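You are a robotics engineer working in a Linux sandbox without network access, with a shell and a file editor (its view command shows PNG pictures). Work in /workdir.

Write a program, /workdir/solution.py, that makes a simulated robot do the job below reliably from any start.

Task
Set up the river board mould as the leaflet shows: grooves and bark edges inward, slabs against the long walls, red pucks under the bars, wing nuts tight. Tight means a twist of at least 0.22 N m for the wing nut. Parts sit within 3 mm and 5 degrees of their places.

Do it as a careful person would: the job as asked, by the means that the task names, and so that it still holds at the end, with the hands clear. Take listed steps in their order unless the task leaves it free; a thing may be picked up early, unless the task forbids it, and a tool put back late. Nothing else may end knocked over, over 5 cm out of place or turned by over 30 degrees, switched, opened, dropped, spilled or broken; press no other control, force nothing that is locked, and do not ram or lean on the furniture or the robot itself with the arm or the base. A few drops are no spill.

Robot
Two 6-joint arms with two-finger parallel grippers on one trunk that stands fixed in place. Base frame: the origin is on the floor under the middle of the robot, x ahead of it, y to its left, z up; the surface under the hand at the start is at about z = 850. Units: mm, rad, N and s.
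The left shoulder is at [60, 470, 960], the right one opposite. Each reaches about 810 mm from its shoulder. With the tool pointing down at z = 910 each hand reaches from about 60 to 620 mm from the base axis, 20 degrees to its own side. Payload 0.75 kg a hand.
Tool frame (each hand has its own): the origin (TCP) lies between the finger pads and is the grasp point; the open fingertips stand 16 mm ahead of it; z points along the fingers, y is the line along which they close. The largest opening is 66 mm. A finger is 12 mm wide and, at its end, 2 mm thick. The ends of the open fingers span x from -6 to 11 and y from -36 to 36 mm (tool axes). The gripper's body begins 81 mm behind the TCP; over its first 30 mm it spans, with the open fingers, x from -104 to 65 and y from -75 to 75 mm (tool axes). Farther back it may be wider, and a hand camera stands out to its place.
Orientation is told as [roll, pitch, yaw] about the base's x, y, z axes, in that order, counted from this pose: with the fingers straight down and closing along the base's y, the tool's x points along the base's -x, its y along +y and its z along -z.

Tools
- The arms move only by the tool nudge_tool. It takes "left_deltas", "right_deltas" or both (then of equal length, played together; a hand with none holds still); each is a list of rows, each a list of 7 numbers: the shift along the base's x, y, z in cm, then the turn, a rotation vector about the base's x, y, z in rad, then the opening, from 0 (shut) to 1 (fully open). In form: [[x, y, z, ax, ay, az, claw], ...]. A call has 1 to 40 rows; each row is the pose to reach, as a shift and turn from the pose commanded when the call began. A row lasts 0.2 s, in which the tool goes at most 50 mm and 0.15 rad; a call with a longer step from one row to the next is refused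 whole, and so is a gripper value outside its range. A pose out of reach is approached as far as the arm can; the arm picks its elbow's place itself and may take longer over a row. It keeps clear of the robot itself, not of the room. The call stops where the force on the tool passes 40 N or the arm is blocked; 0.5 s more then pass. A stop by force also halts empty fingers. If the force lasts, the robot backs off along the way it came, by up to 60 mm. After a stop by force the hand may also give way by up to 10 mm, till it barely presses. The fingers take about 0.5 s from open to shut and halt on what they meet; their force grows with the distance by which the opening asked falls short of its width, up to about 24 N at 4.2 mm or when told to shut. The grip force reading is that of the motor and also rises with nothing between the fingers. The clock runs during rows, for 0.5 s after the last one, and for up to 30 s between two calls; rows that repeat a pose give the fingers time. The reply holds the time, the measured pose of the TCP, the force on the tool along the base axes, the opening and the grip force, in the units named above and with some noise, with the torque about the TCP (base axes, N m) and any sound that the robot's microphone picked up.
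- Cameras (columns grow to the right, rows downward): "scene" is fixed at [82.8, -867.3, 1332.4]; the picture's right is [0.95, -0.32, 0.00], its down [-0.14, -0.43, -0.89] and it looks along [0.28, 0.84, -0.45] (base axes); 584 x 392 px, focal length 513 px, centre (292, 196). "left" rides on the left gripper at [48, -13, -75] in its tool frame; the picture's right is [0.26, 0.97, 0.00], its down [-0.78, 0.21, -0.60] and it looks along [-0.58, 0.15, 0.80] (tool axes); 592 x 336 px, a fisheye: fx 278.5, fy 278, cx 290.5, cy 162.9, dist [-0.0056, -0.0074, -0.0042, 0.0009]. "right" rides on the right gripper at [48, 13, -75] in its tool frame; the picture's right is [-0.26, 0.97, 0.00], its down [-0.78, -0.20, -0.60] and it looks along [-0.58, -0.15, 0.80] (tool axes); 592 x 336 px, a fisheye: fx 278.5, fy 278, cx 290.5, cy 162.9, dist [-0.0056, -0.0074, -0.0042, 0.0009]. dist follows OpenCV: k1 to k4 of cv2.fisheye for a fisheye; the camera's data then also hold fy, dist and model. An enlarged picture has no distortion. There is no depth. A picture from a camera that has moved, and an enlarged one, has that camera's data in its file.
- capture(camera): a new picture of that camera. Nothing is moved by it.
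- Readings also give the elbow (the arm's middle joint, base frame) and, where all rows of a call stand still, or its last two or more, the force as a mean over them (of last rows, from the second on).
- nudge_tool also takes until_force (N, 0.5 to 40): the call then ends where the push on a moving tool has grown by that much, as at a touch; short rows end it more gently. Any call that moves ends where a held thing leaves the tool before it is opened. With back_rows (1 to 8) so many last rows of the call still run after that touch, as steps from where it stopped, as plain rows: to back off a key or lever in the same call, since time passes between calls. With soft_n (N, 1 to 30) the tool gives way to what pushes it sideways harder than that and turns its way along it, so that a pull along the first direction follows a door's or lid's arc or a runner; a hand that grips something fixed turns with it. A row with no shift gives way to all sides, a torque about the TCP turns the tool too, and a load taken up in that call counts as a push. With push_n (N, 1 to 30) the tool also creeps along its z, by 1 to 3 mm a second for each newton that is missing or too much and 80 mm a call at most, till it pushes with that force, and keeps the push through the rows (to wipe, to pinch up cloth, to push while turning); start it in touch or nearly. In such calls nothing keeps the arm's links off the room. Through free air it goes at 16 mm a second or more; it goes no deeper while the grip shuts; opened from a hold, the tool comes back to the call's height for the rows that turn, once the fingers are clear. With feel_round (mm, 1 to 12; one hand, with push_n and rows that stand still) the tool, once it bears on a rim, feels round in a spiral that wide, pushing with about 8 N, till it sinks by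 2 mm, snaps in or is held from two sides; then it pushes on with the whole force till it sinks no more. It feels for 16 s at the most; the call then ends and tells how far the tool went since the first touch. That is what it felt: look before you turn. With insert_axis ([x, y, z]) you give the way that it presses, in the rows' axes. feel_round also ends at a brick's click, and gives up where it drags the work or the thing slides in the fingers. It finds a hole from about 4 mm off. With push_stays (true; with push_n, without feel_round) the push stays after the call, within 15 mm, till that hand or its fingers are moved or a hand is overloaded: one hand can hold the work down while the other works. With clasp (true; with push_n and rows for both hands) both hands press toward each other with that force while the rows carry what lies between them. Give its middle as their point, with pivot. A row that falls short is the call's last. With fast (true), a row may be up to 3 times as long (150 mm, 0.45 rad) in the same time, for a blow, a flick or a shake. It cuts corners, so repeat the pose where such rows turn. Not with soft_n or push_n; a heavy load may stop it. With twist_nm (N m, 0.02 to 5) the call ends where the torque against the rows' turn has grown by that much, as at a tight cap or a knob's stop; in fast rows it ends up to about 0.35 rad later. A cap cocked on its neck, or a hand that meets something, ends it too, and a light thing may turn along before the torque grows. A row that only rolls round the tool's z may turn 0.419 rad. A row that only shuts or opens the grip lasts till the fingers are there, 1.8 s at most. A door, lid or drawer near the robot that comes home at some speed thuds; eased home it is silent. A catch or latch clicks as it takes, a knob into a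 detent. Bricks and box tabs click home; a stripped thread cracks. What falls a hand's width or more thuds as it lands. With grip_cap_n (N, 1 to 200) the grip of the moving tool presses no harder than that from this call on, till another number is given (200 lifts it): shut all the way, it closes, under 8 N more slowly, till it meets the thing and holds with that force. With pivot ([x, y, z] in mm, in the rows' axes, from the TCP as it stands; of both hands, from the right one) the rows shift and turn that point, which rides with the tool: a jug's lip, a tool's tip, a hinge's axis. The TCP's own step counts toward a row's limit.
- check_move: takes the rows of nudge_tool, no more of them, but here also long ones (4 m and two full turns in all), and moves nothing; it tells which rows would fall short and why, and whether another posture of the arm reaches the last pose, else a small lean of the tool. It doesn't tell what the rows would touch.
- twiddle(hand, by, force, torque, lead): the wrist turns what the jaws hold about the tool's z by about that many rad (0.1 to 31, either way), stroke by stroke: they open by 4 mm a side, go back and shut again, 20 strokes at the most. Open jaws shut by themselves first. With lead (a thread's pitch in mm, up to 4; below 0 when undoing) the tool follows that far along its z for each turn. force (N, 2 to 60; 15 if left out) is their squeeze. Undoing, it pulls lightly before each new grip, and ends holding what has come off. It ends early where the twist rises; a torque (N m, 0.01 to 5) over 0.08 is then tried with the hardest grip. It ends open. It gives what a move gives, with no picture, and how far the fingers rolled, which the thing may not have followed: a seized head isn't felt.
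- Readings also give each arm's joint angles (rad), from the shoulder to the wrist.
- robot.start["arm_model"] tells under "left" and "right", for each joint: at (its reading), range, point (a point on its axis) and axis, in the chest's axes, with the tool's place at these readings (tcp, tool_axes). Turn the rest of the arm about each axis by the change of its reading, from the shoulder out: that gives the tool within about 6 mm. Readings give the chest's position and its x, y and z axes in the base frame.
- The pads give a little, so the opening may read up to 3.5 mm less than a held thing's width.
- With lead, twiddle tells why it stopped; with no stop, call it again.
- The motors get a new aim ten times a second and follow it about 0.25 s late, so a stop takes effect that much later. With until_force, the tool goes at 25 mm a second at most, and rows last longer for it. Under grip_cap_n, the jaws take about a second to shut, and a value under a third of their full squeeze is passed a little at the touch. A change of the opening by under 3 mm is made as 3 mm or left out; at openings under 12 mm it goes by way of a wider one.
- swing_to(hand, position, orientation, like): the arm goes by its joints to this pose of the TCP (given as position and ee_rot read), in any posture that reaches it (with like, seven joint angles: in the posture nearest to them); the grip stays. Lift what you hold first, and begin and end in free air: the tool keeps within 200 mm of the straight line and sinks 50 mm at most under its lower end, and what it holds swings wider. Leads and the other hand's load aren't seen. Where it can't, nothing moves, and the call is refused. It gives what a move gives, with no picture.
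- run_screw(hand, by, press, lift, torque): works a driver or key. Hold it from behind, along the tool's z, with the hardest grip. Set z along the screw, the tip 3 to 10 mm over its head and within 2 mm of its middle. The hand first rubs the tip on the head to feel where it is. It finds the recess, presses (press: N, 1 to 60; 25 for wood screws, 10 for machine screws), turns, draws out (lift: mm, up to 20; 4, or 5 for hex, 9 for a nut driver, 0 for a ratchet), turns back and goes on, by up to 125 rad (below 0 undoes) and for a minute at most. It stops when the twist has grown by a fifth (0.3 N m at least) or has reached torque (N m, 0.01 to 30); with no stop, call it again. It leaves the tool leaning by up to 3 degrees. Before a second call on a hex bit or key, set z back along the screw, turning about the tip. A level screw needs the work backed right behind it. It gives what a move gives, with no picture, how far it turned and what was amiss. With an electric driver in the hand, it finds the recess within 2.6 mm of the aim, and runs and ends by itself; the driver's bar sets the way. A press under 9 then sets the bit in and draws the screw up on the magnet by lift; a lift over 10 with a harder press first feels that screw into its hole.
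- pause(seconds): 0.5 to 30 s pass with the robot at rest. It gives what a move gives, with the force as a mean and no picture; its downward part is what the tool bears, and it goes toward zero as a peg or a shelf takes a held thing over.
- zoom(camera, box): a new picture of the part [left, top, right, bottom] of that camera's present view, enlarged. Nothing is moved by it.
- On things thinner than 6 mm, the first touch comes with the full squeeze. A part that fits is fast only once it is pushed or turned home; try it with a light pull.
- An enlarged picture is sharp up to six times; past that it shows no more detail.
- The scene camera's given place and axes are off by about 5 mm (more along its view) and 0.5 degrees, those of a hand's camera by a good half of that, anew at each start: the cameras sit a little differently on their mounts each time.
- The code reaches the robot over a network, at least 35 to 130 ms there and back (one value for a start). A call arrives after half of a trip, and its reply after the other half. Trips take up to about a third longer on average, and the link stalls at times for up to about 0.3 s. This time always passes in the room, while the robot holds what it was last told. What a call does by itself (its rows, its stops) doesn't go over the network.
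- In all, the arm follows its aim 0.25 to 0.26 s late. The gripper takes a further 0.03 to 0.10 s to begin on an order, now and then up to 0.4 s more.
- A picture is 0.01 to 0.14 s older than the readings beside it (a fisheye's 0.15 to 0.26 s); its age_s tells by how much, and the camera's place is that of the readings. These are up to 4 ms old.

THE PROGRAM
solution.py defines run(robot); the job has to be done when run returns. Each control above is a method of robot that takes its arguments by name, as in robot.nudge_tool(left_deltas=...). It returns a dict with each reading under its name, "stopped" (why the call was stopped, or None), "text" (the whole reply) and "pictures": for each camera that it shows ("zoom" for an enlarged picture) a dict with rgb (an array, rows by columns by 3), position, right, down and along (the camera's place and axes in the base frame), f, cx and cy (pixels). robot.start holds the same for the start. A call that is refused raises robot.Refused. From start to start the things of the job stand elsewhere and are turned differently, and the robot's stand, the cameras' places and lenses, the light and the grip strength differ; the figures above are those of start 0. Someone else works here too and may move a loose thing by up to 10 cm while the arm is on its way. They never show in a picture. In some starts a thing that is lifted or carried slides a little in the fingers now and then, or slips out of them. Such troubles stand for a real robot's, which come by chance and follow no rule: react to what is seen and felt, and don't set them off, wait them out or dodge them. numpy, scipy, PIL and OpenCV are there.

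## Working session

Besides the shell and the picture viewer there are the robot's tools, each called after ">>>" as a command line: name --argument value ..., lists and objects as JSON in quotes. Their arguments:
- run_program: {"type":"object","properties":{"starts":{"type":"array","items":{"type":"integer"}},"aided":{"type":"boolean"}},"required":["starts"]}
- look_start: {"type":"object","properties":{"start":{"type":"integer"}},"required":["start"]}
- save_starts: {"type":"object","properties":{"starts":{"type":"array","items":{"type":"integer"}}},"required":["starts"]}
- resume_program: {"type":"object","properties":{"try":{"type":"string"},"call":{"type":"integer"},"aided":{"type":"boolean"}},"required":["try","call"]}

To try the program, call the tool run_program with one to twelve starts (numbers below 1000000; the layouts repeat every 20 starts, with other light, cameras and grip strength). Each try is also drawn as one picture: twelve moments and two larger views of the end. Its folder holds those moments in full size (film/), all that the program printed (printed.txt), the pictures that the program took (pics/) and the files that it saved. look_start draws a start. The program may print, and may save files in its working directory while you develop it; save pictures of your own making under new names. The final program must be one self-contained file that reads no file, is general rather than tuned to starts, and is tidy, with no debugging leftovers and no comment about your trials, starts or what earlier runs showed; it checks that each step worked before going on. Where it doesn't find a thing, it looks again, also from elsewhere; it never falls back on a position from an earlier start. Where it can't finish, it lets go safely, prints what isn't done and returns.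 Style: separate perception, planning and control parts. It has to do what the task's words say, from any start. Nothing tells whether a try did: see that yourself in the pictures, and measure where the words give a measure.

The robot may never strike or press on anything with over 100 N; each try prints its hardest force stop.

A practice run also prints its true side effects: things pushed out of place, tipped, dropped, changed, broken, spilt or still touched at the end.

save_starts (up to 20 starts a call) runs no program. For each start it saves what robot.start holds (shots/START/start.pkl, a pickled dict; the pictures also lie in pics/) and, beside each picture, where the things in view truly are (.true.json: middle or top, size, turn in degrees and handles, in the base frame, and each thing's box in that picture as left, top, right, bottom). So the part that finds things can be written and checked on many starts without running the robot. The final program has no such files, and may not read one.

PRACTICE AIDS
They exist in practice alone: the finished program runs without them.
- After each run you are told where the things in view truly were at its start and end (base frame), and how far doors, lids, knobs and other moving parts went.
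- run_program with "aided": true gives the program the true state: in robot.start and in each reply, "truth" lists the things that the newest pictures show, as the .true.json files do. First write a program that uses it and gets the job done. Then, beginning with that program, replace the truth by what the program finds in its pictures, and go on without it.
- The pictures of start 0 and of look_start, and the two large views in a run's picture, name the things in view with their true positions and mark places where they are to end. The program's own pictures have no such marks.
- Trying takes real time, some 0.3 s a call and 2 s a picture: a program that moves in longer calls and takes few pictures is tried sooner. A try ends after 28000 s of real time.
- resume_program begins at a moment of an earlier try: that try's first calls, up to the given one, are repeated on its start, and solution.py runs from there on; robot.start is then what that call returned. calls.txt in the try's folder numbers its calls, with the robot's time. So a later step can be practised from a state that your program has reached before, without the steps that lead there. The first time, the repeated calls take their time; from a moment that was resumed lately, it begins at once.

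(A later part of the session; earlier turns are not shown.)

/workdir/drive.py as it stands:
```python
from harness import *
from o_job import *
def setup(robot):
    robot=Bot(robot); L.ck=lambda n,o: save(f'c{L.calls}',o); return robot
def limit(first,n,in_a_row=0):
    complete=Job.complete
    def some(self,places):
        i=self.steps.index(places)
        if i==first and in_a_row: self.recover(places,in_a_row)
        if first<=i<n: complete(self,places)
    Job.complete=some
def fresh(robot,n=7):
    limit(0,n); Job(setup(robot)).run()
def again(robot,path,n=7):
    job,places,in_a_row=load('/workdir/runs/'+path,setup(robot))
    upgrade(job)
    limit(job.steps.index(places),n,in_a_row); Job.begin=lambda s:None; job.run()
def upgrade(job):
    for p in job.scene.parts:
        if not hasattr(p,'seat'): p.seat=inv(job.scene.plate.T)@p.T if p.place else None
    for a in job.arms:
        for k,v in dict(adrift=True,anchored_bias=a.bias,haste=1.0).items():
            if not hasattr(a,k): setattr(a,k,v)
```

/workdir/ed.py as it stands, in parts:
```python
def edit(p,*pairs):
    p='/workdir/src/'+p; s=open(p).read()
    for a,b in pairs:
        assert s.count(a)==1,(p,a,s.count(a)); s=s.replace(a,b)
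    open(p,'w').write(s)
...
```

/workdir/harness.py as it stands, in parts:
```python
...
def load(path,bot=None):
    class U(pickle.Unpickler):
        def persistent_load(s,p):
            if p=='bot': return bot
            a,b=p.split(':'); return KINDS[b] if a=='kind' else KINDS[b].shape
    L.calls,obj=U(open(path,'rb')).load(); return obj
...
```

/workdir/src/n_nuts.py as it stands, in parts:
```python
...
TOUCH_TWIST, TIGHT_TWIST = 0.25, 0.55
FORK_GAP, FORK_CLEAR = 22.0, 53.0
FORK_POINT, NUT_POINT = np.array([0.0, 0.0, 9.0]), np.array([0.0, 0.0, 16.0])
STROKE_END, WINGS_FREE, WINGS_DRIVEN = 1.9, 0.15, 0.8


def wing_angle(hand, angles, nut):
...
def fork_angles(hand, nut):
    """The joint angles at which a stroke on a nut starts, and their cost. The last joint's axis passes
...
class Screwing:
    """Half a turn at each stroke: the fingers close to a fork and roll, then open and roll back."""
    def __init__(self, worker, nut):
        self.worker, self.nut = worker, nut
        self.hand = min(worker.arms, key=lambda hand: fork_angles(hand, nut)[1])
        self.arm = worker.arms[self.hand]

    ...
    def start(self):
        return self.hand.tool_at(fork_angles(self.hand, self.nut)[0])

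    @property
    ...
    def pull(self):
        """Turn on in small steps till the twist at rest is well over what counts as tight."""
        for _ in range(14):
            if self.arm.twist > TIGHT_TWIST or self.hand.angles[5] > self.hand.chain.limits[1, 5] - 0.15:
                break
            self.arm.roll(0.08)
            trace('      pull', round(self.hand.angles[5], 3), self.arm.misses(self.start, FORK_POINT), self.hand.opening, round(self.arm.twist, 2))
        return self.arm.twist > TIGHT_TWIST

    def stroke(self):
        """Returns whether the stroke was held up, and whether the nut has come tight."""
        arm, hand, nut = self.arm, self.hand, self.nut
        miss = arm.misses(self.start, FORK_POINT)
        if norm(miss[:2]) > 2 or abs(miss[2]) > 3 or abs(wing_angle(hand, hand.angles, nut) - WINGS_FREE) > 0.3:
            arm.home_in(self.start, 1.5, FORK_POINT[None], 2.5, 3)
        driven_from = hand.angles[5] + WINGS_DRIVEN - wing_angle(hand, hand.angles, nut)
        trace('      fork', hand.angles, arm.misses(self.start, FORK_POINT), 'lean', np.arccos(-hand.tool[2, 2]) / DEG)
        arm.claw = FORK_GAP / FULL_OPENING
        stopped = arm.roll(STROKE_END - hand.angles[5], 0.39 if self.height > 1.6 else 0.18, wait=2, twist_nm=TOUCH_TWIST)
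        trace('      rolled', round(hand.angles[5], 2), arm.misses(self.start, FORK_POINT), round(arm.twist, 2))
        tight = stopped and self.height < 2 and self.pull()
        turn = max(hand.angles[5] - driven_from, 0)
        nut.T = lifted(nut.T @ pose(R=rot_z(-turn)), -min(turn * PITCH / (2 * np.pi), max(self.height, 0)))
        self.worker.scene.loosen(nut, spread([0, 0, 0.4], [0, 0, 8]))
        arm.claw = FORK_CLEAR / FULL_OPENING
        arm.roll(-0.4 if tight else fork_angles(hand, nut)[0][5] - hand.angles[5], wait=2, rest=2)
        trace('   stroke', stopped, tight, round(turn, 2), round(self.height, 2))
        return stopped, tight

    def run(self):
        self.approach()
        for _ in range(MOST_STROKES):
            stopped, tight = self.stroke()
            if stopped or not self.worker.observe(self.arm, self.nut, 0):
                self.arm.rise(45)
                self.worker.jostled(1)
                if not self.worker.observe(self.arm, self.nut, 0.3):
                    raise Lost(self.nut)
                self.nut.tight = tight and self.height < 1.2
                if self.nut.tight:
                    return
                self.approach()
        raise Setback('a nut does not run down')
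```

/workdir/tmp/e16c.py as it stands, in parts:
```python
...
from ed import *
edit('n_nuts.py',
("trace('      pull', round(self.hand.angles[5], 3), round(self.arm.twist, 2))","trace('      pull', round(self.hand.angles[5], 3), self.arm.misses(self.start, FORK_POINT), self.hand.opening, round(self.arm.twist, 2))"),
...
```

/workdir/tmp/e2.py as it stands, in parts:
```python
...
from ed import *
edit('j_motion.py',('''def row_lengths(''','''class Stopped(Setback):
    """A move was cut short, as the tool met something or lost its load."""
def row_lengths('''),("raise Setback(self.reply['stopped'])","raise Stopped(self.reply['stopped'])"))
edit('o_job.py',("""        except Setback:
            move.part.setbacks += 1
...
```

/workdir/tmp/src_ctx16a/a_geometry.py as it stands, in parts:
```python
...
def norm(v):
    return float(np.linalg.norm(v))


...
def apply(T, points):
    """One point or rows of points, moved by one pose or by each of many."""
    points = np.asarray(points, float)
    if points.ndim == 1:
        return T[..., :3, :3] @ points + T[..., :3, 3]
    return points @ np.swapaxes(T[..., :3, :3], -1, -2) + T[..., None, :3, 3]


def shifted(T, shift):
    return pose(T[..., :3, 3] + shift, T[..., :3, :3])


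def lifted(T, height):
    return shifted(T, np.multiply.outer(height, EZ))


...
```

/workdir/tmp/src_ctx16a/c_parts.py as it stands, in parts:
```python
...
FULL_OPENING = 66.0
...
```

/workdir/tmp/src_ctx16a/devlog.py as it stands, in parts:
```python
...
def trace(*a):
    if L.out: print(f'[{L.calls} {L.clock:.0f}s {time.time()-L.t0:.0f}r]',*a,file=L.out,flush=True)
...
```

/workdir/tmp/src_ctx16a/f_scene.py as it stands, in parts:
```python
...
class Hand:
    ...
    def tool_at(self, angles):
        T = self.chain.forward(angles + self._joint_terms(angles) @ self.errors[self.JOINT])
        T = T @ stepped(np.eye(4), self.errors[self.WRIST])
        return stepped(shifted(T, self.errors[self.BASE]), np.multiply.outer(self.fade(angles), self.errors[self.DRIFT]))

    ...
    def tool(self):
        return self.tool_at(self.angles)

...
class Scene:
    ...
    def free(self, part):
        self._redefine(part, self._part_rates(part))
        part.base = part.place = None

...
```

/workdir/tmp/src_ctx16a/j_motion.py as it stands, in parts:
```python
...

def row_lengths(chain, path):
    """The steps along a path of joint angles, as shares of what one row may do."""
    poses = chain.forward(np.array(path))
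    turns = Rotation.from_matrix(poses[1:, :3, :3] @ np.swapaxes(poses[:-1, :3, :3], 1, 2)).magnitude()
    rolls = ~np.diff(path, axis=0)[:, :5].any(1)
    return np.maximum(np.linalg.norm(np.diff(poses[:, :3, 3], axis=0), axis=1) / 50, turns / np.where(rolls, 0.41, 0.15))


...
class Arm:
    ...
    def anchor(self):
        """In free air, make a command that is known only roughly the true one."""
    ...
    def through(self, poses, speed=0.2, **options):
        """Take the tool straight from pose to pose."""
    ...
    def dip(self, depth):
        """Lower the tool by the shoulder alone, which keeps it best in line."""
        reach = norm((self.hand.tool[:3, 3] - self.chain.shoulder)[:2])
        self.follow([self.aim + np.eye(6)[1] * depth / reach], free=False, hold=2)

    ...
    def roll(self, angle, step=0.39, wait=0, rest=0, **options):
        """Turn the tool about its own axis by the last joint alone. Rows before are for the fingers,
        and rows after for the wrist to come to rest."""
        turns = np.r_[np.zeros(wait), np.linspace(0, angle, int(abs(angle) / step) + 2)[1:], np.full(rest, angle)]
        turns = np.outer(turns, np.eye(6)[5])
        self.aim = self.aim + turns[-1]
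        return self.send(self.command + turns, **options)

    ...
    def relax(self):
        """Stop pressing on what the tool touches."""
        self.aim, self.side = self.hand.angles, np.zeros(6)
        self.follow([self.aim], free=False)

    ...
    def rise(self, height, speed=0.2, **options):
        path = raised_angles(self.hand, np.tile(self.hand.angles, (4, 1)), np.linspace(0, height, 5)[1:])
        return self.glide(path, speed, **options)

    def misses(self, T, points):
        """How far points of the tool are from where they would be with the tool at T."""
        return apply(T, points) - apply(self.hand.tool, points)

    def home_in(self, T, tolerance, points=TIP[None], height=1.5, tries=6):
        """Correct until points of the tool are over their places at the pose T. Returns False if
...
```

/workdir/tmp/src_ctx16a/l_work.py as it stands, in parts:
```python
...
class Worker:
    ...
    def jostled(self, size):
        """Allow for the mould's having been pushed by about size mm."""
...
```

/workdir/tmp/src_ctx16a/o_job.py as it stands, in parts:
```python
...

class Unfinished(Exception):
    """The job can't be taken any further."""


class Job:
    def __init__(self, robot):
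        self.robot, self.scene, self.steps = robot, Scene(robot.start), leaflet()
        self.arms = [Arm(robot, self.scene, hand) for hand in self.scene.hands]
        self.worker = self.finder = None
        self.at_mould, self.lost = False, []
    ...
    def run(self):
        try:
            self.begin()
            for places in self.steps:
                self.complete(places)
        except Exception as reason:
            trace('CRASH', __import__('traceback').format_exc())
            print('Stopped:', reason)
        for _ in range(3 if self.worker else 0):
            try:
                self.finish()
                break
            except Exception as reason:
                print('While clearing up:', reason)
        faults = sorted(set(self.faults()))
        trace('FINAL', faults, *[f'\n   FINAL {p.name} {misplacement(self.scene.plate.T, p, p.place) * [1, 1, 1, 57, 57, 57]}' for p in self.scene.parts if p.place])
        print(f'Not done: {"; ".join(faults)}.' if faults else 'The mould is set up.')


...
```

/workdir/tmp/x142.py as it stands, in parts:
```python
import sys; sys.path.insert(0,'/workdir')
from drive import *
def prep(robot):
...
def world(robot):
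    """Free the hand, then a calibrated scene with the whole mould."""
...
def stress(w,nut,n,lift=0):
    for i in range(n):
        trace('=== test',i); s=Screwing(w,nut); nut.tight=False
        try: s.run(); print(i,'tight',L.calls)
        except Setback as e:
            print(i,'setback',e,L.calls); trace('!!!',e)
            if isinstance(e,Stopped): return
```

```bash
cd /workdir; cat > tmp/e16d.py <<'E'
import sys; sys.path.insert(0,'/workdir')
from ed import *
edit('n_nuts.py',
("STROKE_END, WINGS_FREE, WINGS_DRIVEN = 1.9, 0.15, 0.8\n",
 "STROKE_END, WINGS_FREE, WINGS_DRIVEN = 1.9, 0.15, 0.8\nMOST_MISS, MOST_DEPTH = 8.0, 4.0\n"),
("        self.worker, self.nut = worker, nut\n","        self.worker, self.nut, self.depth = worker, nut, 0.0\n"),
("        return self.hand.tool_at(fork_angles(self.hand, self.nut)[0])\n",
 "        return lifted(self.hand.tool_at(fork_angles(self.hand, self.nut)[0]), -self.depth)\n"),
('''        """Turn on in small steps till the twist at rest is well over what counts as tight."""
        for _ in range(14):
            if self.arm.twist > TIGHT_TWIST or self.hand.angles[5] > self.hand.chain.limits[1, 5] - 0.15:
                break
''','''        """Turn on in small steps till the twist at rest is well over what counts as tight. A fork that
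        the wings have pushed up or aside would slip over them, so it stops, and is set deeper next time."""
        for _ in range(14):
            if self.arm.twist > TIGHT_TWIST or self.hand.angles[5] > self.hand.chain.limits[1, 5] - 0.15:
                break
            miss = self.arm.misses(self.start, FORK_POINT)
            if max(norm(miss[:2]), -miss[2]) > MOST_MISS:
                trace('      astray', miss)
                self.depth = min(self.depth + 2 * (-miss[2] > MOST_MISS), MOST_DEPTH)
                break
'''),
("arm.roll(-0.4 if tight else","arm.roll(-0.4 if stopped else"),
('''    def run(self):
''','''    def withdraw(self):
        """Lift the fork off the nut. If it stays down, a finger has caught on a wing and is turned free."""
        arm, hand = self.arm, self.hand
        for turn in (-0.7, 1.2, -1.5, 1.5, 0):
            low = hand.tool[2, 3]
            arm.rise(45)
            trace('      rose', hand.tool[2, 3] - low)
            if hand.tool[2, 3] > low + 20:
                return
            arm.relax()
            arm.dip(hand.tool[2, 3] - low + 5)
            arm.claw = 1.0
            arm.roll(np.clip(turn, *(hand.chain.limits[:, 5] - hand.angles[5] + [0.15, -0.15])), 0.18, wait=2, rest=2)
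        raise Caught('a finger is caught on a wing nut')

    def run(self):
'''),
("                self.arm.rise(45)\n                self.worker.jostled(1)","                self.withdraw()\n                self.worker.jostled(1)"))
edit('j_motion.py',
('''def row_lengths(''','''class Unfinished(Exception):
    """The job can't be taken any further."""


class Caught(Unfinished):
    """A hand hangs on the mould, and would drag it along if it moved."""


def row_lengths('''))
edit('o_job.py',
('''class Unfinished(Exception):
    """The job can't be taken any further."""


''',''),
('''    def run(self):
        try:
''','''    def run(self):
        caught = False
        try:
'''),
("""            print('Stopped:', reason)
        for _ in range(3 if self.worker else 0):""","""            print('Stopped:', reason)
            caught = isinstance(reason, Caught)
        for _ in range(3 if self.worker and not caught else 0):"""))
E
python3 tmp/e16d.py; cat >> tmp/x142.py <<'E'
def hookloop(robot,n=10,seed=0):
    sc,arm,say,pic=prep(robot); h=arm.hand; rng=np.random.default_rng(seed); L.out=sys.stdout; L.t0=time.time()
    def where():
        r=robot.zoom(camera='left',box=[100,0,492,220])
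        c=[np.array(t['centre']) for t in r['truth'] if t['name'] in('wide washer','wing nut')]
        c=min(c,key=lambda p:norm(p[:2]-[523,46]),default=np.array([523,46,0.])); return (c-[523,46,0])*[1,1,0]
    A0=h.angles.copy(); d=np.zeros(3); L.out=open(os.devnull,'w')
    S=Screwing.__new__(Screwing); S.arm,S.hand=arm,h
    time.sleep(0.07*seed)
    for i in range(n):
        if i:
            A=A0.copy(); A[5]=-0.95; T=shifted(h.tool_at(A),d+rng.normal(size=3)*[1.5,1.5,1.5]-[0,0,2])
            arm.anchor(); arm.claw=FORK_CLEAR/FULL_OPENING; arm.through([lifted(T,20),T],0.3); arm.home_in(T,1.5,FORK_POINT[None],2,3)
            arm.claw=FORK_GAP/FULL_OPENING; arm.roll(0.65,0.18,wait=2)
        p0=apply(h.tool,FORK_POINT); tw=[]
        for k in range(14): arm.roll(0.08); tw.append(round(arm.twist,2))
        p1=apply(h.tool,FORK_POINT)
        arm.claw=FORK_CLEAR/FULL_OPENING; arm.roll(0.17-h.angles[5],wait=2,rest=2); p2=apply(h.tool,FORK_POINT)
        arm.rise(45); p3=apply(h.tool,FORK_POINT)
        print(i,(p0-d).round(),'max',max(tw),'pull',(p1-p0).round(),'open',(p2-p0).round(),'rose',(p3-p2).round())
        if p3[2]-p2[2]<20:
            print('HOOK'); pic(f'h{i}'); L.out=sys.stdout; arm.relax(); arm.dip(p3[2]-p2[2])
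            try: S.withdraw()
            except Exception as e: print('failed',repr(e)); pic(f'h{i}b'); return
            pic(f'h{i}b'); L.out=open(os.devnull,'w')
        d=where()
E
cat > solution.py <<'E'
import sys; sys.path[:0]=['/workdir','/workdir/tmp']
from x142 import *
def run(robot): hookloop(robot,14,1)
E
python3 -c "
import sys; sys.path[:0]=['/workdir','/workdir/tmp']
from x142 import *
sc=Scene(pickle.load(open('/workdir/shots/142/start.pkl','rb'))); print(sc.hands[0].chain.limits)"
```

```text
[[-3.05 -3.19  0.27 -3.05  0.2  -3.05]
 [ 3.05 -0.15  2.91  3.06  2.2   3.05]]
```

>>> resume_program --try "056_start142" --call 1076 --aided true

```text
start 142: the program ran to its end; ended at 2415 s after 291 calls; force stops 0; side effects: none; picture: runs/061_start142/film.png
truly, at the start (base frame, mm): long mould wall middle [577.0, -40.0, 882.0], turned -96.0 degrees; end wall middle [483.0, 377.0, 882.0], turned -96.0 degrees; clamp bar middle [440.0, -249.0, 870.0], turned -96.0 degrees; long mould wall middle [636.0, -46.0, 882.0], turned 84.0 degrees; end wall middle [568.0, 421.0, 882.0], turned -96.0 degrees; clamp bar middle [434.0, -309.0, 870.0], turned -96.0 degrees; walnut slab middle [505.0, 200.0, 874.0], turned 174.0 degrees; ash slab middle [515.0, 291.0, 874.0], turned 174.0 degrees; pressure puck middle [333.0, -359.0, 869.0], turned -96.0 degrees; wide washer middle [328.0, -411.0, 871.0], turned -96.0 degrees; pressure puck middle [403.0, -366.0, 869.0], turned -96.0 degrees; wide washer middle [397.0, -418.0, 871.0], turned -96.0 degrees; pressure puck middle [507.0, -366.0, 869.0], turned -17.0 degrees; wide washer middle [467.0, -425.0, 871.0], turned -96.0 degrees; pressure puck middle [573.0, -386.0, 869.0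], turned -176.0 degrees; wide washer middle [537.0, -433.0, 871.0], turned -96.0 degrees
truly, at the end (base frame, mm): long mould wall middle [351.0, -19.0, 899.0], turned -100.0 degrees; end wall middle [464.0, 114.0, 899.0], turned 80.0 degrees; clamp bar middle [425.0, -114.0, 927.0], turned -101.0 degrees; long mould wall middle [525.0, -50.0, 899.0], turned 80.0 degrees; end wall middle [410.0, -182.0, 899.0], turned 80.0 degrees; clamp bar middle [454.0, 44.0, 927.0], turned -100.0 degrees; walnut slab middle [391.0, -28.0, 891.0], turned -100.0 degrees; ash slab middle [485.0, -41.0, 891.0], turned 80.0 degrees; pressure puck middle [370.0, -104.0, 911.0], turned -31.0 degrees; wide washer middle [510.0, -129.0, 936.0], turned 79.0 degrees; pressure puck middle [475.0, -123.0, 911.0], turned 29.0 degrees; wide washer middle [338.0, -98.0, 936.0], turned 159.0 degrees; wide washer middle [367.0, 60.0, 936.0], turned 78.0 degrees; pressure puck middle [505.0, 35.0, 911.0], turned -126.0 degrees; wide washer middle [539.0, 28.0, 936.0], turned 31.0 degrees; wing nut middle [510.0, -129.0, 947.0], turned -29.0 degrees
0 [525.  49. 963.] max 0.24 pull [3. 2. 1.] open [ 1. -0.  3.] rose [-7.  5. 38.]
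1 [526.  49. 961.] max 0.09 pull [-2.  0.  5.] open [-2. -0.  7.] rose [-6.  6. 46.]
2 [524.  51. 964.] max 0.03 pull [-0. -0.  3.] open [-1. -0.  3.] rose [-5.  5. 46.]
3 [525.  50. 965.] max 0.05 pull [0. 0. 1.] open [ 1.  7. -2.] rose [-5.  6. 46.]
4 [525.  50. 963.] max 0.07 pull [1. 1. 2.] open [-1.  2.  1.] rose [-5.  6. 44.]
5 [524.  51. 963.] max 0.17 pull [ 1. -1.  3.] open [ 0. -1.  4.] rose [-6.  7. 47.]
6 [527.  47. 960.] max 0.5 pull [0. 3. 4.] open [ 3. 12.  1.] rose [-5.  6. 48.]
7 [524.  49. 963.] max 0.07 pull [ 0. -0.  5.] open [ 5. 12. -0.] rose [-8. 10. 45.]
8 [525.  51. 963.] max 0.08 pull [-0.  1.  1.] open [-0. -0.  5.] rose [-12.  12.  45.]
9 [522.  46. 962.] max 0.11 pull [-2.  1. 10.] open [-1.  0. 12.] rose [-13.  12.  54.]
10 [525.  50. 961.] max 0.08 pull [-1.  1.  6.] open [-1.  0. 11.] rose [-12.  12.  46.]
11 [528.  47. 961.] max 0.07 pull [1. 0. 3.] open [ 9. 10.  7.] rose [-12.  12.  36.]
12 [527.  47. 956.] max 0.8 pull [0. 3. 8.] open [ 5. 13.  7.] rose [-14.  13.  43.]
13 [525.  47. 960.] max 0.16 pull [-0.  0.  6.] open [ 8. 15.  3.] rose [-12.  13.  37.]
```

```bash
cd /workdir && ls src && cat src/n_nuts.py && diff -r tmp/src_ctx16a src | head -300
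```

```text
__pycache__
a_geometry.py
b_shapes.py
c_parts.py
d_vision.py
devlog.py
e_arm.py
f_scene.py
g_search.py
h_space.py
header.txt
i_plan.py
j_motion.py
k_survey.py
l_work.py
m_refind.py
n_nuts.py
o_job.py
from m_refind import *
# ======================================================================================
# Control 5: running the wing nuts down, with the fingers as a fork round the hub
# ======================================================================================

PITCH, MOST_STROKES = 1.25, 24
TOUCH_TWIST, TIGHT_TWIST = 0.25, 0.55
FORK_GAP, FORK_CLEAR = 22.0, 53.0
FORK_POINT, NUT_POINT = np.array([0.0, 0.0, 9.0]), np.array([0.0, 0.0, 16.0])
STROKE_END, WINGS_FREE, WINGS_DRIVEN = 1.9, 0.15, 0.8
MOST_MISS, MOST_DEPTH = 8.0, 4.0


def wing_angle(hand, angles, nut):
    """By how much a nut's wings are behind the tool's x, for a tool that turns clockwise."""
    return wrap(heading(nut.T[:3, 0]) - heading(hand.tool_at(angles)[:3, 0]), np.pi)


def fork_angles(hand, nut):
    """The joint angles at which a stroke on a nut starts, and their cost. The last joint's axis passes
    through the nut as steeply as it can, and the wings stand clear of the fingers."""
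    leans, point = np.arange(0, 30, 1.0) * DEG, apply(nut.T, NUT_POINT)
    R = rot_z(heading(point - hand.chain.shoulder)) @ axis_turns(1, -leans) @ TOOL_DOWN
    angles = hand.angles_for(pose(point - R @ FORK_POINT, R))
    costs = strain(hand.chain, angles) + 25 * leans ** 2
    best = angles[costs.argmin()]
    best[5] = wrap(best[5] + WINGS_FREE - wing_angle(hand, best, nut) + 1.1, np.pi) - 1.1
    return best, costs.min()


class Screwing:
    """Half a turn at each stroke: the fingers close to a fork and roll, then open and roll back."""

    def __init__(self, worker, nut):
        self.worker, self.nut, self.depth = worker, nut, 0.0
        self.hand = min(worker.arms, key=lambda hand: fork_angles(hand, nut)[1])
        self.arm = worker.arms[self.hand]

    @property
    def start(self):
        return lifted(self.hand.tool_at(fork_angles(self.hand, self.nut)[0]), -self.depth)

    @property
    def height(self):
        """How far the nut is over its seat."""
        return misplacement(self.worker.plate.T, self.nut, self.nut.place)[2]

    def approach(self):
        worker, arm = self.worker, self.arm
        worker.travel(arm, worker.hover(arm, self.start, FORK_CLEAR, 15), FORK_CLEAR)
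        if not worker.observe(arm, self.nut, 0.3):
            raise Lost(self.nut)
        arm.through([self.start])

    def pull(self):
        """Turn on in small steps till the twist at rest is well over what counts as tight. A fork that
        the wings have pushed up or aside would slip over them, so it stops, and is set deeper next time."""
        for _ in range(14):
            if self.arm.twist > TIGHT_TWIST or self.hand.angles[5] > self.hand.chain.limits[1, 5] - 0.15:
                break
            miss = self.arm.misses(self.start, FORK_POINT)
            if max(norm(miss[:2]), -miss[2]) > MOST_MISS:
                trace('      astray', miss)
                self.depth = min(self.depth + 2 * (-miss[2] > MOST_MISS), MOST_DEPTH)
                break
            self.arm.roll(0.08)
            trace('      pull', round(self.hand.angles[5], 3), self.arm.misses(self.start, FORK_POINT), self.hand.opening, round(self.arm.twist, 2))
        return self.arm.twist > TIGHT_TWIST

    def stroke(self):
        """Returns whether the stroke was held up, and whether the nut has come tight."""
        arm, hand, nut = self.arm, self.hand, self.nut
        miss = arm.misses(self.start, FORK_POINT)
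        if norm(miss[:2]) > 2 or abs(miss[2]) > 3 or abs(wing_angle(hand, hand.angles, nut) - WINGS_FREE) > 0.3:
            arm.home_in(self.start, 1.5, FORK_POINT[None], 2.5, 3)
        driven_from = hand.angles[5] + WINGS_DRIVEN - wing_angle(hand, hand.angles, nut)
        trace('      fork', hand.angles, arm.misses(self.start, FORK_POINT), 'lean', np.arccos(-hand.tool[2, 2]) / DEG)
        arm.claw = FORK_GAP / FULL_OPENING
        stopped = arm.roll(STROKE_END - hand.angles[5], 0.39 if self.height > 1.6 else 0.18, wait=2, twist_nm=TOUCH_TWIST)
        trace('      rolled', round(hand.angles[5], 2), arm.misses(self.start, FORK_POINT), round(arm.twist, 2))
        tight = stopped and self.height < 2 and self.pull()
        turn = max(hand.angles[5] - driven_from, 0)
        nut.T = lifted(nut.T @ pose(R=rot_z(-turn)), -min(turn * PITCH / (2 * np.pi), max(self.height, 0)))
        self.worker.scene.loosen(nut, spread([0, 0, 0.4], [0, 0, 8]))
        arm.claw = FORK_CLEAR / FULL_OPENING
        arm.roll(-0.4 if stopped else fork_angles(hand, nut)[0][5] - hand.angles[5], wait=2, rest=2)
        trace('   stroke', stopped, tight, round(turn, 2), round(self.height, 2))
        return stopped, tight

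    def withdraw(self):
        """Lift the fork off the nut. If it stays down, a finger has caught on a wing and is turned free."""
        arm, hand = self.arm, self.hand
        for turn in (-0.7, 1.2, -1.5, 1.5, 0):
            low = hand.tool[2, 3]
            arm.rise(45)
            trace('      rose', hand.tool[2, 3] - low)
            if hand.tool[2, 3] > low + 20:
                return
            arm.relax()
            arm.dip(hand.tool[2, 3] - low + 5)
            arm.claw = 1.0
            arm.roll(np.clip(turn, *(hand.chain.limits[:, 5] - hand.angles[5] + [0.15, -0.15])), 0.18, wait=2, rest=2)
        raise Caught('a finger is caught on a wing nut')

    def run(self):
        self.approach()
        for _ in range(MOST_STROKES):
            stopped, tight = self.stroke()
            if stopped or not self.worker.observe(self.arm, self.nut, 0):
                self.withdraw()
                self.worker.jostled(1)
                if not self.worker.observe(self.arm, self.nut, 0.3):
                    raise Lost(self.nut)
                self.nut.tight = tight and self.height < 1.2
                if self.nut.tight:
                    return
                self.approach()
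        raise Setback('a nut does not run down')
Binary files tmp/src_ctx16a/__pycache__/i_plan.cpython-313.pyc and src/__pycache__/i_plan.cpython-313.pyc differ
Binary files tmp/src_ctx16a/__pycache__/j_motion.cpython-313.pyc and src/__pycache__/j_motion.cpython-313.pyc differ
Binary files tmp/src_ctx16a/__pycache__/l_work.cpython-313.pyc and src/__pycache__/l_work.cpython-313.pyc differ
Binary files tmp/src_ctx16a/__pycache__/n_nuts.cpython-313.pyc and src/__pycache__/n_nuts.cpython-313.pyc differ
Binary files tmp/src_ctx16a/__pycache__/o_job.cpython-313.pyc and src/__pycache__/o_job.cpython-313.pyc differ
diff -r tmp/src_ctx16a/j_motion.py src/j_motion.py
20a21,28
> class Unfinished(Exception):
>     """The job can't be taken any further."""
> 
> 
> class Caught(Unfinished):
>     """A hand hangs on the mould, and would drag it along if it moved."""
> 
> 
diff -r tmp/src_ctx16a/n_nuts.py src/n_nuts.py
10a11
> MOST_MISS, MOST_DEPTH = 8.0, 4.0
34c35
<         self.worker, self.nut = worker, nut
---
>         self.worker, self.nut, self.depth = worker, nut, 0.0
40c41
<         return self.hand.tool_at(fork_angles(self.hand, self.nut)[0])
---
>         return lifted(self.hand.tool_at(fork_angles(self.hand, self.nut)[0]), -self.depth)
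55c56,57
<         """Turn on in small steps till the twist at rest is well over what counts as tight."""
---
>         """Turn on in small steps till the twist at rest is well over what counts as tight. A fork that
>         the wings have pushed up or aside would slip over them, so it stops, and is set deeper next time."""
58a61,65
>             miss = self.arm.misses(self.start, FORK_POINT)
>             if max(norm(miss[:2]), -miss[2]) > MOST_MISS:
>                 trace('      astray', miss)
>                 self.depth = min(self.depth + 2 * (-miss[2] > MOST_MISS), MOST_DEPTH)
>                 break
60c67
<             trace('      pull', round(self.hand.angles[5], 3), round(self.arm.twist, 2))
---
>             trace('      pull', round(self.hand.angles[5], 3), self.arm.misses(self.start, FORK_POINT), self.hand.opening, round(self.arm.twist, 2))
69a77
>         trace('      fork', hand.angles, arm.misses(self.start, FORK_POINT), 'lean', np.arccos(-hand.tool[2, 2]) / DEG)
71a80
>         trace('      rolled', round(hand.angles[5], 2), arm.misses(self.start, FORK_POINT), round(arm.twist, 2))
77c86
<         arm.roll(-0.4 if tight else fork_angles(hand, nut)[0][5] - hand.angles[5], wait=2, rest=2)
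---
>         arm.roll(-0.4 if stopped else fork_angles(hand, nut)[0][5] - hand.angles[5], wait=2, rest=2)
80a90,104
>     def withdraw(self):
>         """Lift the fork off the nut. If it stays down, a finger has caught on a wing and is turned free."""
>         arm, hand = self.arm, self.hand
>         for turn in (-0.7, 1.2, -1.5, 1.5, 0):
>             low = hand.tool[2, 3]
>             arm.rise(45)
>             trace('      rose', hand.tool[2, 3] - low)
>             if hand.tool[2, 3] > low + 20:
>                 return
>             arm.relax()
>             arm.dip(hand.tool[2, 3] - low + 5)
>             arm.claw = 1.0
>             arm.roll(np.clip(turn, *(hand.chain.limits[:, 5] - hand.angles[5] + [0.15, -0.15])), 0.18, wait=2, rest=2)
>         raise Caught('a finger is caught on a wing nut')
> 
86c110
<                 self.arm.rise(45)
---
>                 self.withdraw()
diff -r tmp/src_ctx16a/o_job.py src/o_job.py
10,13d9
< class Unfinished(Exception):
<     """The job can't be taken any further."""
< 
< 
173a170
>         caught = False
181c178,179
<         for _ in range(3 if self.worker else 0):
---
>             caught = isinstance(reason, Caught)
>         for _ in range(3 if self.worker and not caught else 0):
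```

```bash
cd /workdir && cat tmp/x142.py && cat solution.py && cat src/o_job.py && grep -n "def roll" -A22 src/j_motion.py && grep -n "def rise" -A14 src/j_motion.py && grep -n "def dip" -A12 src/j_motion.py && grep -n "def relax" -A12 src/j_motion.py
```

```text
import sys; sys.path.insert(0,'/workdir')
from drive import *
def prep(robot):
    sc=Scene(pickle.load(open('/workdir/shots/142/start.pkl','rb')))
    for h in sc.hands: h.read(robot.start)
    arm=Arm(robot,sc,sc.hands[0]); arm.claw=FORK_GAP/FULL_OPENING
    L.rec=lambda a:None; L.out=open(os.devnull,'w')
    def say(label):
        r=arm.reply; h=arm.hand
        print(label,'roll',h.angles[5].round(2),'tw',round(arm.twist,2),'w',r['left_width'],'ff',r['left_finger_force'],'pt',apply(h.tool,FORK_POINT).round(1),'F',r['left_force'],(r.get('stopped') or '')[:60])
    def pic(label):
        r=robot.zoom(camera='left',box=[180,50,400,270]); cv2.imwrite(f'x_{label}.png',r['pictures']['zoom']['rgb'][...,::-1])
        print('   truth',[(t['name'][:9],t.get('middle')) for t in r.get('truth',[]) if 'nut' in t['name']])
    return sc,arm,say,pic
def pulls(arm,say,pic,n=14,pics=()):
    say('start')
    for i in range(n):
        arm.roll(0.08); say(f'pull {i}')
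        if i in pics: pic(f'p{i:02d}')
def world(robot):
    """Free the hand, then a calibrated scene with the whole mould."""
    robot=Bot(robot); L.ck=lambda *a:None
    sc=Scene(pickle.load(open('/workdir/shots/142/start.pkl','rb')))
    for h in sc.hands: h.read(robot.start)
    arms=[Arm(robot,sc,h) for h in sc.hands]; arm=arms[0]; arms[1].parked=True
    arm.claw=FORK_GAP/FULL_OPENING; arm.roll(-0.6); arm.claw=FORK_CLEAR/FULL_OPENING; arm.rise(70)
    T=pose((428,-24,879),rot_z(-96*DEG))
    sc.plate=sc.add(Part(BASE_PLATE,T),spread([1.5,1.5,0.3],[0.1,0.1,0.5])); sc.board_on_plate=np.eye(4)
    steps=leaflet()
    for p in list(itertools.chain(*steps))[:16]:
        part=sc.add(Part(p.kind,T@p.T),spread(1,1)); sc.fix(part,sc.plate,p,T@p.T,WAYS[p.kind].play)
    w=Worker(sc,arms); F=Finder(w)
    shots=[]
    for at,dist,yaw in ((T[:3,3],300,0),(T[:3,3],280,-60),(np.array([500,30,920.]),220,-30),(np.array([480,40,920.]),200,-100)):
        goals=viewpoints(arm.hand,at,dist,yaw*DEG)
        if goals: w.travel(arm,goals[0],FULL_OPENING); shots.append(arm.shoot_wide())
    now=arm.hand.angles
    for r in range(3):
        for s in shots:
            s.hand.angles=s.angles
            if r==0: sc.accept(sc.fit(s,[],fingers=True,wide=True),False)
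            for k in range(2 if r==0 else 1):
                f=sc.fit(s,fingers=True,wide=True); sc.accept(f,r>1)
            if r==2: print('cal',np.round(f.support(),2))
    arm.hand.angles=now
    nuts=[]
    for p in steps[6]:
        P=sc.plate.T@p.T; part=sc.add(Part(NUT,P),spread(1,1)); sc.fix(part,sc.plate,p,P,0.3); nuts.append(part)
    return robot,sc,w,F,sorted(nuts,key=lambda n:norm(n.at-[523,46,937]))
def stress(w,nut,n,lift=0):
    for i in range(n):
        trace('=== test',i); s=Screwing(w,nut); nut.tight=False
        try: s.run(); print(i,'tight',L.calls)
        except Setback as e:
            print(i,'setback',e,L.calls); trace('!!!',e)
            if isinstance(e,Stopped): return
def hookloop(robot,n=10,seed=0):
    sc,arm,say,pic=prep(robot); h=arm.hand; rng=np.random.default_rng(seed); L.out=sys.stdout; L.t0=time.time()
    def where():
        r=robot.zoom(camera='left',box=[100,0,492,220])
        c=[np.array(t['centre']) for t in r['truth'] if t['name'] in('wide washer','wing nut')]
        c=min(c,key=lambda p:norm(p[:2]-[523,46]),default=np.array([523,46,0.])); return (c-[523,46,0])*[1,1,0]
    A0=h.angles.copy(); d=np.zeros(3); L.out=open(os.devnull,'w')
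    S=Screwing.__new__(Screwing); S.arm,S.hand=arm,h
    time.sleep(0.07*seed)
    for i in range(n):
        if i:
            A=A0.copy(); A[5]=-0.95; T=shifted(h.tool_at(A),d+rng.normal(size=3)*[1.5,1.5,1.5]-[0,0,2])
            arm.anchor(); arm.claw=FORK_CLEAR/FULL_OPENING; arm.through([lifted(T,20),T],0.3); arm.home_in(T,1.5,FORK_POINT[None],2,3)
            arm.claw=FORK_GAP/FULL_OPENING; arm.roll(0.65,0.18,wait=2)
        p0=apply(h.tool,FORK_POINT); tw=[]
        for k in range(14): arm.roll(0.08); tw.append(round(arm.twist,2))
        p1=apply(h.tool,FORK_POINT)
        arm.claw=FORK_CLEAR/FULL_OPENING; arm.roll(0.17-h.angles[5],wait=2,rest=2); p2=apply(h.tool,FORK_POINT)
        arm.rise(45); p3=apply(h.tool,FORK_POINT)
        print(i,(p0-d).round(),'max',max(tw),'pull',(p1-p0).round(),'open',(p2-p0).round(),'rose',(p3-p2).round())
        if p3[2]-p2[2]<20:
            print('HOOK'); pic(f'h{i}'); L.out=sys.stdout; arm.relax(); arm.dip(p3[2]-p2[2])
            try: S.withdraw()
            except Exception as e: print('failed',repr(e)); pic(f'h{i}b'); return
            pic(f'h{i}b'); L.out=open(os.devnull,'w')
        d=where()
import sys; sys.path[:0]=['/workdir','/workdir/tmp']
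from x142 import *
def run(robot): hookloop(robot,14,1)
from n_nuts import *
# ======================================================================================
# The job
# ======================================================================================

MOST_SETBACKS, MOST_ACTIONS = 14, 60
PLACE_SHIFT, PLACE_TURN = 3.0, 5 * DEG


class Job:
    def __init__(self, robot):
        self.robot, self.scene, self.steps = robot, Scene(robot.start), leaflet()
        self.arms = [Arm(robot, self.scene, hand) for hand in self.scene.hands]
        self.worker = self.finder = None
        self.at_mould, self.lost = False, []

    def begin(self):
        Survey(self.scene, self.arms).run()
        self.worker = Worker(self.scene, self.arms)
        self.finder = Finder(self.worker)

    def occupant(self, place):
        return next((part for part in self.scene.parts if part.place is place), None)

    def vacant(self, places):
        return [place for place in places if not self.occupant(place)]

    def loose(self, kind):
        return [part for part in self.scene.parts if part.kind is kind and not part.place]

    def adopt(self, part, places):
        """Take a part that was found again as placed, if it lies in one of the places."""
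        for place in places:
            step = misplacement(self.scene.plate.T, part, place)
            step[:3] -= place.offset * np.clip(step[:3] @ place.offset / max(place.offset @ place.offset, 1), 0, 1.3)
            most_turn = PLACE_TURN if part.shape.big else 12 * DEG
            if place.kind is part.kind and norm(step[:3]) < PLACE_SHIFT and norm(step[3:]) < most_turn:
                self.scene.fix(part, self.scene.plate, place, part.T, WAYS[part.kind].play)

    def search(self, vacant):
        """Find a part for one of the vacant places, where none is known of."""
        found = next(filter(None, (self.finder.sweep(vacant, attempt) for attempt in range(3))), None)
        if not found:
            raise Unfinished(f'no {vacant[0].kind.name} was found')
        self.adopt(found, vacant)

    def bring(self, vacant):
        """Make one move that takes a part to, or nearer to, one of the vacant places."""
        kind = vacant[0].kind
        vacant = [place for place in vacant if place.kind is kind]
        if not self.loose(kind):
            return self.search(vacant)
        move = plan_move(self.scene, vacant)
        if move is None:
            trace('   no plan')
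            raise Lost(self.loose(kind)[0])
        trace('=== move', move.part.name, move.hand.name, 'place' if move.place else 'stop', round(move.cost, 1), move.point, 'lean', round(np.arccos(-(move.part.T @ move.grasp)[2, 2]) / DEG))
        try:
            self.worker.pick(move)
            self.at_mould = bool(move.place)
            self.worker.put(move.place, move.stopover)
        except Setback as setback:
            move.part.setbacks += 1
            self.lost += [move.part] if isinstance(setback, Stopped) else []
            raise

    def advance(self, places):
        """Do the next thing that a step of the leaflet still needs. Returns False if it needs nothing."""
        mould, self.at_mould = self.scene.plate.T, True
        for part in filter(None, map(self.occupant, places)):
            allowed = min(1.8 + 0.25 * part.place.retouches, PLACE_SHIFT)
            if part.kind in SLABS and slab_gaps(mould, part).max() > allowed - 0.3:
                part.place.retouches += 1
                self.worker.push(part)
                return True
            if part.kind is PUCK and norm(misplacement(mould, part, part.place)[:2]) > allowed:
                part.place.retouches += 1
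                self.scene.free(part)
            if part.kind is NUT and not part.tight:
                Screwing(self.worker, part).run()
                return True
        vacant, self.at_mould = self.vacant(places), False
        if vacant:
            self.bring(vacant)
        return bool(vacant)

    def unload(self, gently):
        """Get both hands empty and clear. A held part is set down properly if it can be seen in the
        fingers, and else let go of where it was taken from."""
        worker = self.worker
        for arm in self.arms:
            if not arm.parked:
                arm.relax()
        arm = worker.loaded_arm()
        if arm:
            part = arm.hand.part
            self.lost.append(part)
            if arm.hand.opening < 1 or worker.on_stud(part):
                worker.drop(arm)
            else:
                arm.rise(worker.hover_height(arm, arm.hand.tool, None, 15))
                if gently and worker.holds(arm) and worker.observe(arm, part, 3):
                    worker.put(None, stopovers(self.scene, part))
                    self.lost = [other for other in self.lost if other is not part]
                else:
                    worker.put_back(arm)
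        for arm in self.arms:
            if not arm.parked:
                arm.rise(worker.hover_height(arm, arm.hand.tool, None, 15))

    def recover(self, places, in_a_row):
        """Clear up after a setback, and find what was lost or moved in it."""
        self.worker.jostled(1.5)
        self.unload(in_a_row < 3 and self.scene.plate not in self.lost)
        if self.at_mould and not self.finder.check_mould():
            raise Unfinished('the mould was not found again')
        self.at_mould = False
        self.finder.strays()
        for _ in range(2):
            for part in self.lost:
                if part in self.scene.parts and part is not self.scene.plate:
                    found = self.finder.refind(part, self.vacant(places))
                    if found:
                        self.adopt(found, self.vacant(places))
            self.lost = self.finder.strays()
        self.lost = []

    def complete(self, places):
        """Do one step of the leaflet."""
        count = in_a_row = 0
        for _ in range(MOST_ACTIONS):
            checkpoint('s', (self, places, in_a_row))
            try:
                if in_a_row:
                    self.recover(places, in_a_row)
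                    in_a_row = 0
                elif not self.advance(places):
                    return
            except Unfinished:
                raise
            except Exception as setback:
                trace('!!! SETBACK', setback, '' if isinstance(setback, Setback) else 'CRASH' + __import__('traceback').format_exc())
                print(f'Setback in step {self.steps.index(places) + 2}: {setback}')
                self.lost += [setback.part] if isinstance(setback, Lost) else []
                count, in_a_row = count + 1, in_a_row + 1
                if count > MOST_SETBACKS:
                    break
        raise Unfinished(f'the {places[0].kind.name} would not go in place')

    def faults(self):
        """What isn't as the leaflet shows."""
        for place in itertools.chain(*self.steps):
            part = self.occupant(place)
            step = part and misplacement(self.scene.plate.T, part, place)
            if not part or norm(step[:3]) > PLACE_SHIFT or norm(step[3:]) > PLACE_TURN:
                yield f'{place.kind.name} not in its place'
            elif part.kind is NUT and not part.tight:
                yield 'wing nut not tight'

    def finish(self):
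        """Leave the hands empty and clear, after a last look at the mould."""
        self.unload(False)
        for yaw in (0, 80):
            self.finder.look(self.scene.plate.at, 300, yaw)
        for arm in self.arms:
            if not arm.parked:
                self.worker.park(arm)

    def run(self):
        caught = False
        try:
            self.begin()
            for places in self.steps:
                self.complete(places)
        except Exception as reason:
            trace('CRASH', __import__('traceback').format_exc())
            print('Stopped:', reason)
            caught = isinstance(reason, Caught)
        for _ in range(3 if self.worker and not caught else 0):
            try:
                self.finish()
                break
            except Exception as reason:
                print('While clearing up:', reason)
        faults = sorted(set(self.faults()))
        trace('FINAL', faults, *[f'\n   FINAL {p.name} {misplacement(self.scene.plate.T, p, p.place) * [1, 1, 1, 57, 57, 57]}' for p in self.scene.parts if p.place])
        print(f'Not done: {"; ".join(faults)}.' if faults else 'The mould is set up.')


def run(robot):
    Job(robot).run()
162:    def roll(self, angle, step=0.39, wait=0, rest=0, **options):
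163-        """Turn the tool about its own axis by the last joint alone. Rows before are for the fingers,
164-        and rows after for the wrist to come to rest."""
165-        turns = np.r_[np.zeros(wait), np.linspace(0, angle, int(abs(angle) / step) + 2)[1:], np.full(rest, angle)]
166-        turns = np.outer(turns, np.eye(6)[5])
167-        self.aim = self.aim + turns[-1]
168-        return self.send(self.command + turns, **options)
169-
170-    def slide(self, direction, most, lag=3.5, first=2.5):
171-        """Go on in a direction till the tool stays behind its aim, as at a touch. Returns how far the aim went."""
172-        start, origin = self.hand.tool_at(self.aim), self.hand.tool[:3, 3]
173-        for way in np.arange(max(first, lag), most + lag + 2.5, 2.5):
174-            self.through([shifted(start, direction * way)], 0.1, free=False)
175-            gone = (self.hand.tool[:3, 3] - origin) @ direction
176-            trace('      slide', way, round(gone, 1))
177-            if way - gone > lag:
178-                break
179-        way = min(way, gone + 1.5)
180-        self.through([shifted(start, direction * way)], 0.1, free=False)
181-        return way
182-
183-    def relax(self):
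184-        """Stop pressing on what the tool touches."""
199:    def rise(self, height, speed=0.2, **options):
200-        path = raised_angles(self.hand, np.tile(self.hand.angles, (4, 1)), np.linspace(0, height, 5)[1:])
201-        return self.glide(path, speed, **options)
202-
203-    def misses(self, T, points):
204-        """How far points of the tool are from where they would be with the tool at T."""
205-        return apply(T, points) - apply(self.hand.tool, points)
206-
207-    def home_in(self, T, tolerance, points=TIP[None], height=1.5, tries=6):
208-        """Correct until points of the tool are over their places at the pose T. Returns False if
209-        something keeps the tool from coming down."""
210-        bias, unmade, misses = self.bias, 0, self.misses(T, points)
211-        for attempt in range(tries):
212-            slack, turn = 1 + attempt / tries / 2, norm(step_between(self.hand.tool, T)[3:])
213-            trace('      home', attempt, misses.ravel(), round(turn / DEG, 1))
145:    def dip(self, depth):
146-        """Lower the tool by the shoulder alone, which keeps it best in line."""
147-        reach = norm((self.hand.tool[:3, 3] - self.chain.shoulder)[:2])
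148-        self.follow([self.aim + np.eye(6)[1] * depth / reach], free=False, hold=2)
149-
150-    def press(self, sinking, step, enough=np.inf):
151-        """Dip bit by bit till the tool bears lightly on something, which is expected where sinking()
152-        is zero, or till it has sunk enough. Returns whether it has."""
153-        last = -np.inf
154-        for count in range(5):
155-            sunk = sinking()
156-            if sunk > enough or -0.5 < sunk < last + 0.7:
157-                return sunk > enough
183:    def relax(self):
184-        """Stop pressing on what the tool touches."""
185-        self.aim, self.side = self.hand.angles, np.zeros(6)
186-        self.follow([self.aim], free=False)
187-
188-    def reachable(self, T):
189-        """Joint angles for tool poses, kept within the joints' ranges. Where the elbow would be too
190-        straight, the tool leans a little about its tip, and beyond that it stays short."""
191-        chain, outward = self.chain, unit(self.chain.wrist(T))
192-        excess = np.maximum(chain.span(self.hand.angles_for(T)[..., 2:3]) - chain.span(EASY_BEND), 0)
193-        axis, gained = np.cross(T[..., :3, 2], outward), np.minimum(excess, 15)
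194-        leverage = (chain.lengths[5] + TIP[2]) * np.maximum((axis ** 2).sum(-1, keepdims=True), 0.3)
195-        R = rot(axis * gained / leverage) @ T[..., :3, :3]
```

```bash
cd /workdir && cat > solution.py <<'E'
import sys; sys.path[:0]=['/workdir','/workdir/tmp']
from x142 import *
def run(robot):
    robot,sc,w,F,nuts=world(robot)
    stress(w,nuts[0],2)
E
```

```text
(no output)
```

>>> resume_program --try "056_start142" --call 1076

```text
start 142: the program ran to its end; ended at 2066 s after 34 calls; force stops 0; side effects: none; picture: runs/062_start142/film.png
truly, at the start (base frame, mm): long mould wall middle [577.0, -40.0, 882.0], turned -96.0 degrees; end wall middle [483.0, 377.0, 882.0], turned -96.0 degrees; clamp bar middle [440.0, -249.0, 870.0], turned -96.0 degrees; long mould wall middle [636.0, -46.0, 882.0], turned 84.0 degrees; end wall middle [568.0, 421.0, 882.0], turned -96.0 degrees; clamp bar middle [434.0, -309.0, 870.0], turned -96.0 degrees; walnut slab middle [505.0, 200.0, 874.0], turned 174.0 degrees; ash slab middle [515.0, 291.0, 874.0], turned 174.0 degrees; pressure puck middle [333.0, -359.0, 869.0], turned -96.0 degrees; wide washer middle [328.0, -411.0, 871.0], turned -96.0 degrees; pressure puck middle [403.0, -366.0, 869.0], turned -96.0 degrees; wide washer middle [397.0, -418.0, 871.0], turned -96.0 degrees; pressure puck middle [507.0, -366.0, 869.0], turned -17.0 degrees; wide washer middle [467.0, -425.0, 871.0], turned -96.0 degrees; pressure puck middle [573.0, -386.0, 869.0], turned -176.0 degrees; wide washer middle [537.0, -433.0, 871.0], turned -96.0 degrees
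truly, at the end (base frame, mm): long mould wall middle [339.0, -15.0, 899.0], turned -96.0 degrees; end wall middle [442.0, 126.0, 899.0], turned 85.0 degrees; clamp bar middle [420.0, -104.0, 927.0], turned -96.0 degrees; long mould wall middle [515.0, -32.0, 899.0], turned 84.0 degrees; end wall middle [411.0, -173.0, 899.0], turned 85.0 degrees; clamp bar middle [436.0, 56.0, 927.0], turned -95.0 degrees; walnut slab middle [379.0, -20.0, 891.0], turned -96.0 degrees; ash slab middle [475.0, -27.0, 891.0], turned 84.0 degrees; pressure puck middle [365.0, -99.0, 911.0], turned -26.0 degrees; wide washer middle [506.0, -112.0, 936.0], turned 84.0 degrees; pressure puck middle [472.0, -109.0, 911.0], turned 33.0 degrees; wide washer middle [332.0, -95.0, 936.0], turned 164.0 degrees; wide washer middle [348.0, 64.0, 936.0], turned 82.0 degrees; pressure puck middle [489.0, 51.0, 911.0], turned -122.0 degrees; wide washer middle [522.0, 47.0, 936.0], turned 36.0 degrees; wing nut middle [506.0, -112.0, 947.0], turned -24.0 degrees
cal [   0.78 1373.  ]
cal [   0.76 1236.  ]
cal [  0.73 962.  ]
cal [   0.75 1277.  ]
0 tight 22
1 tight 34
```

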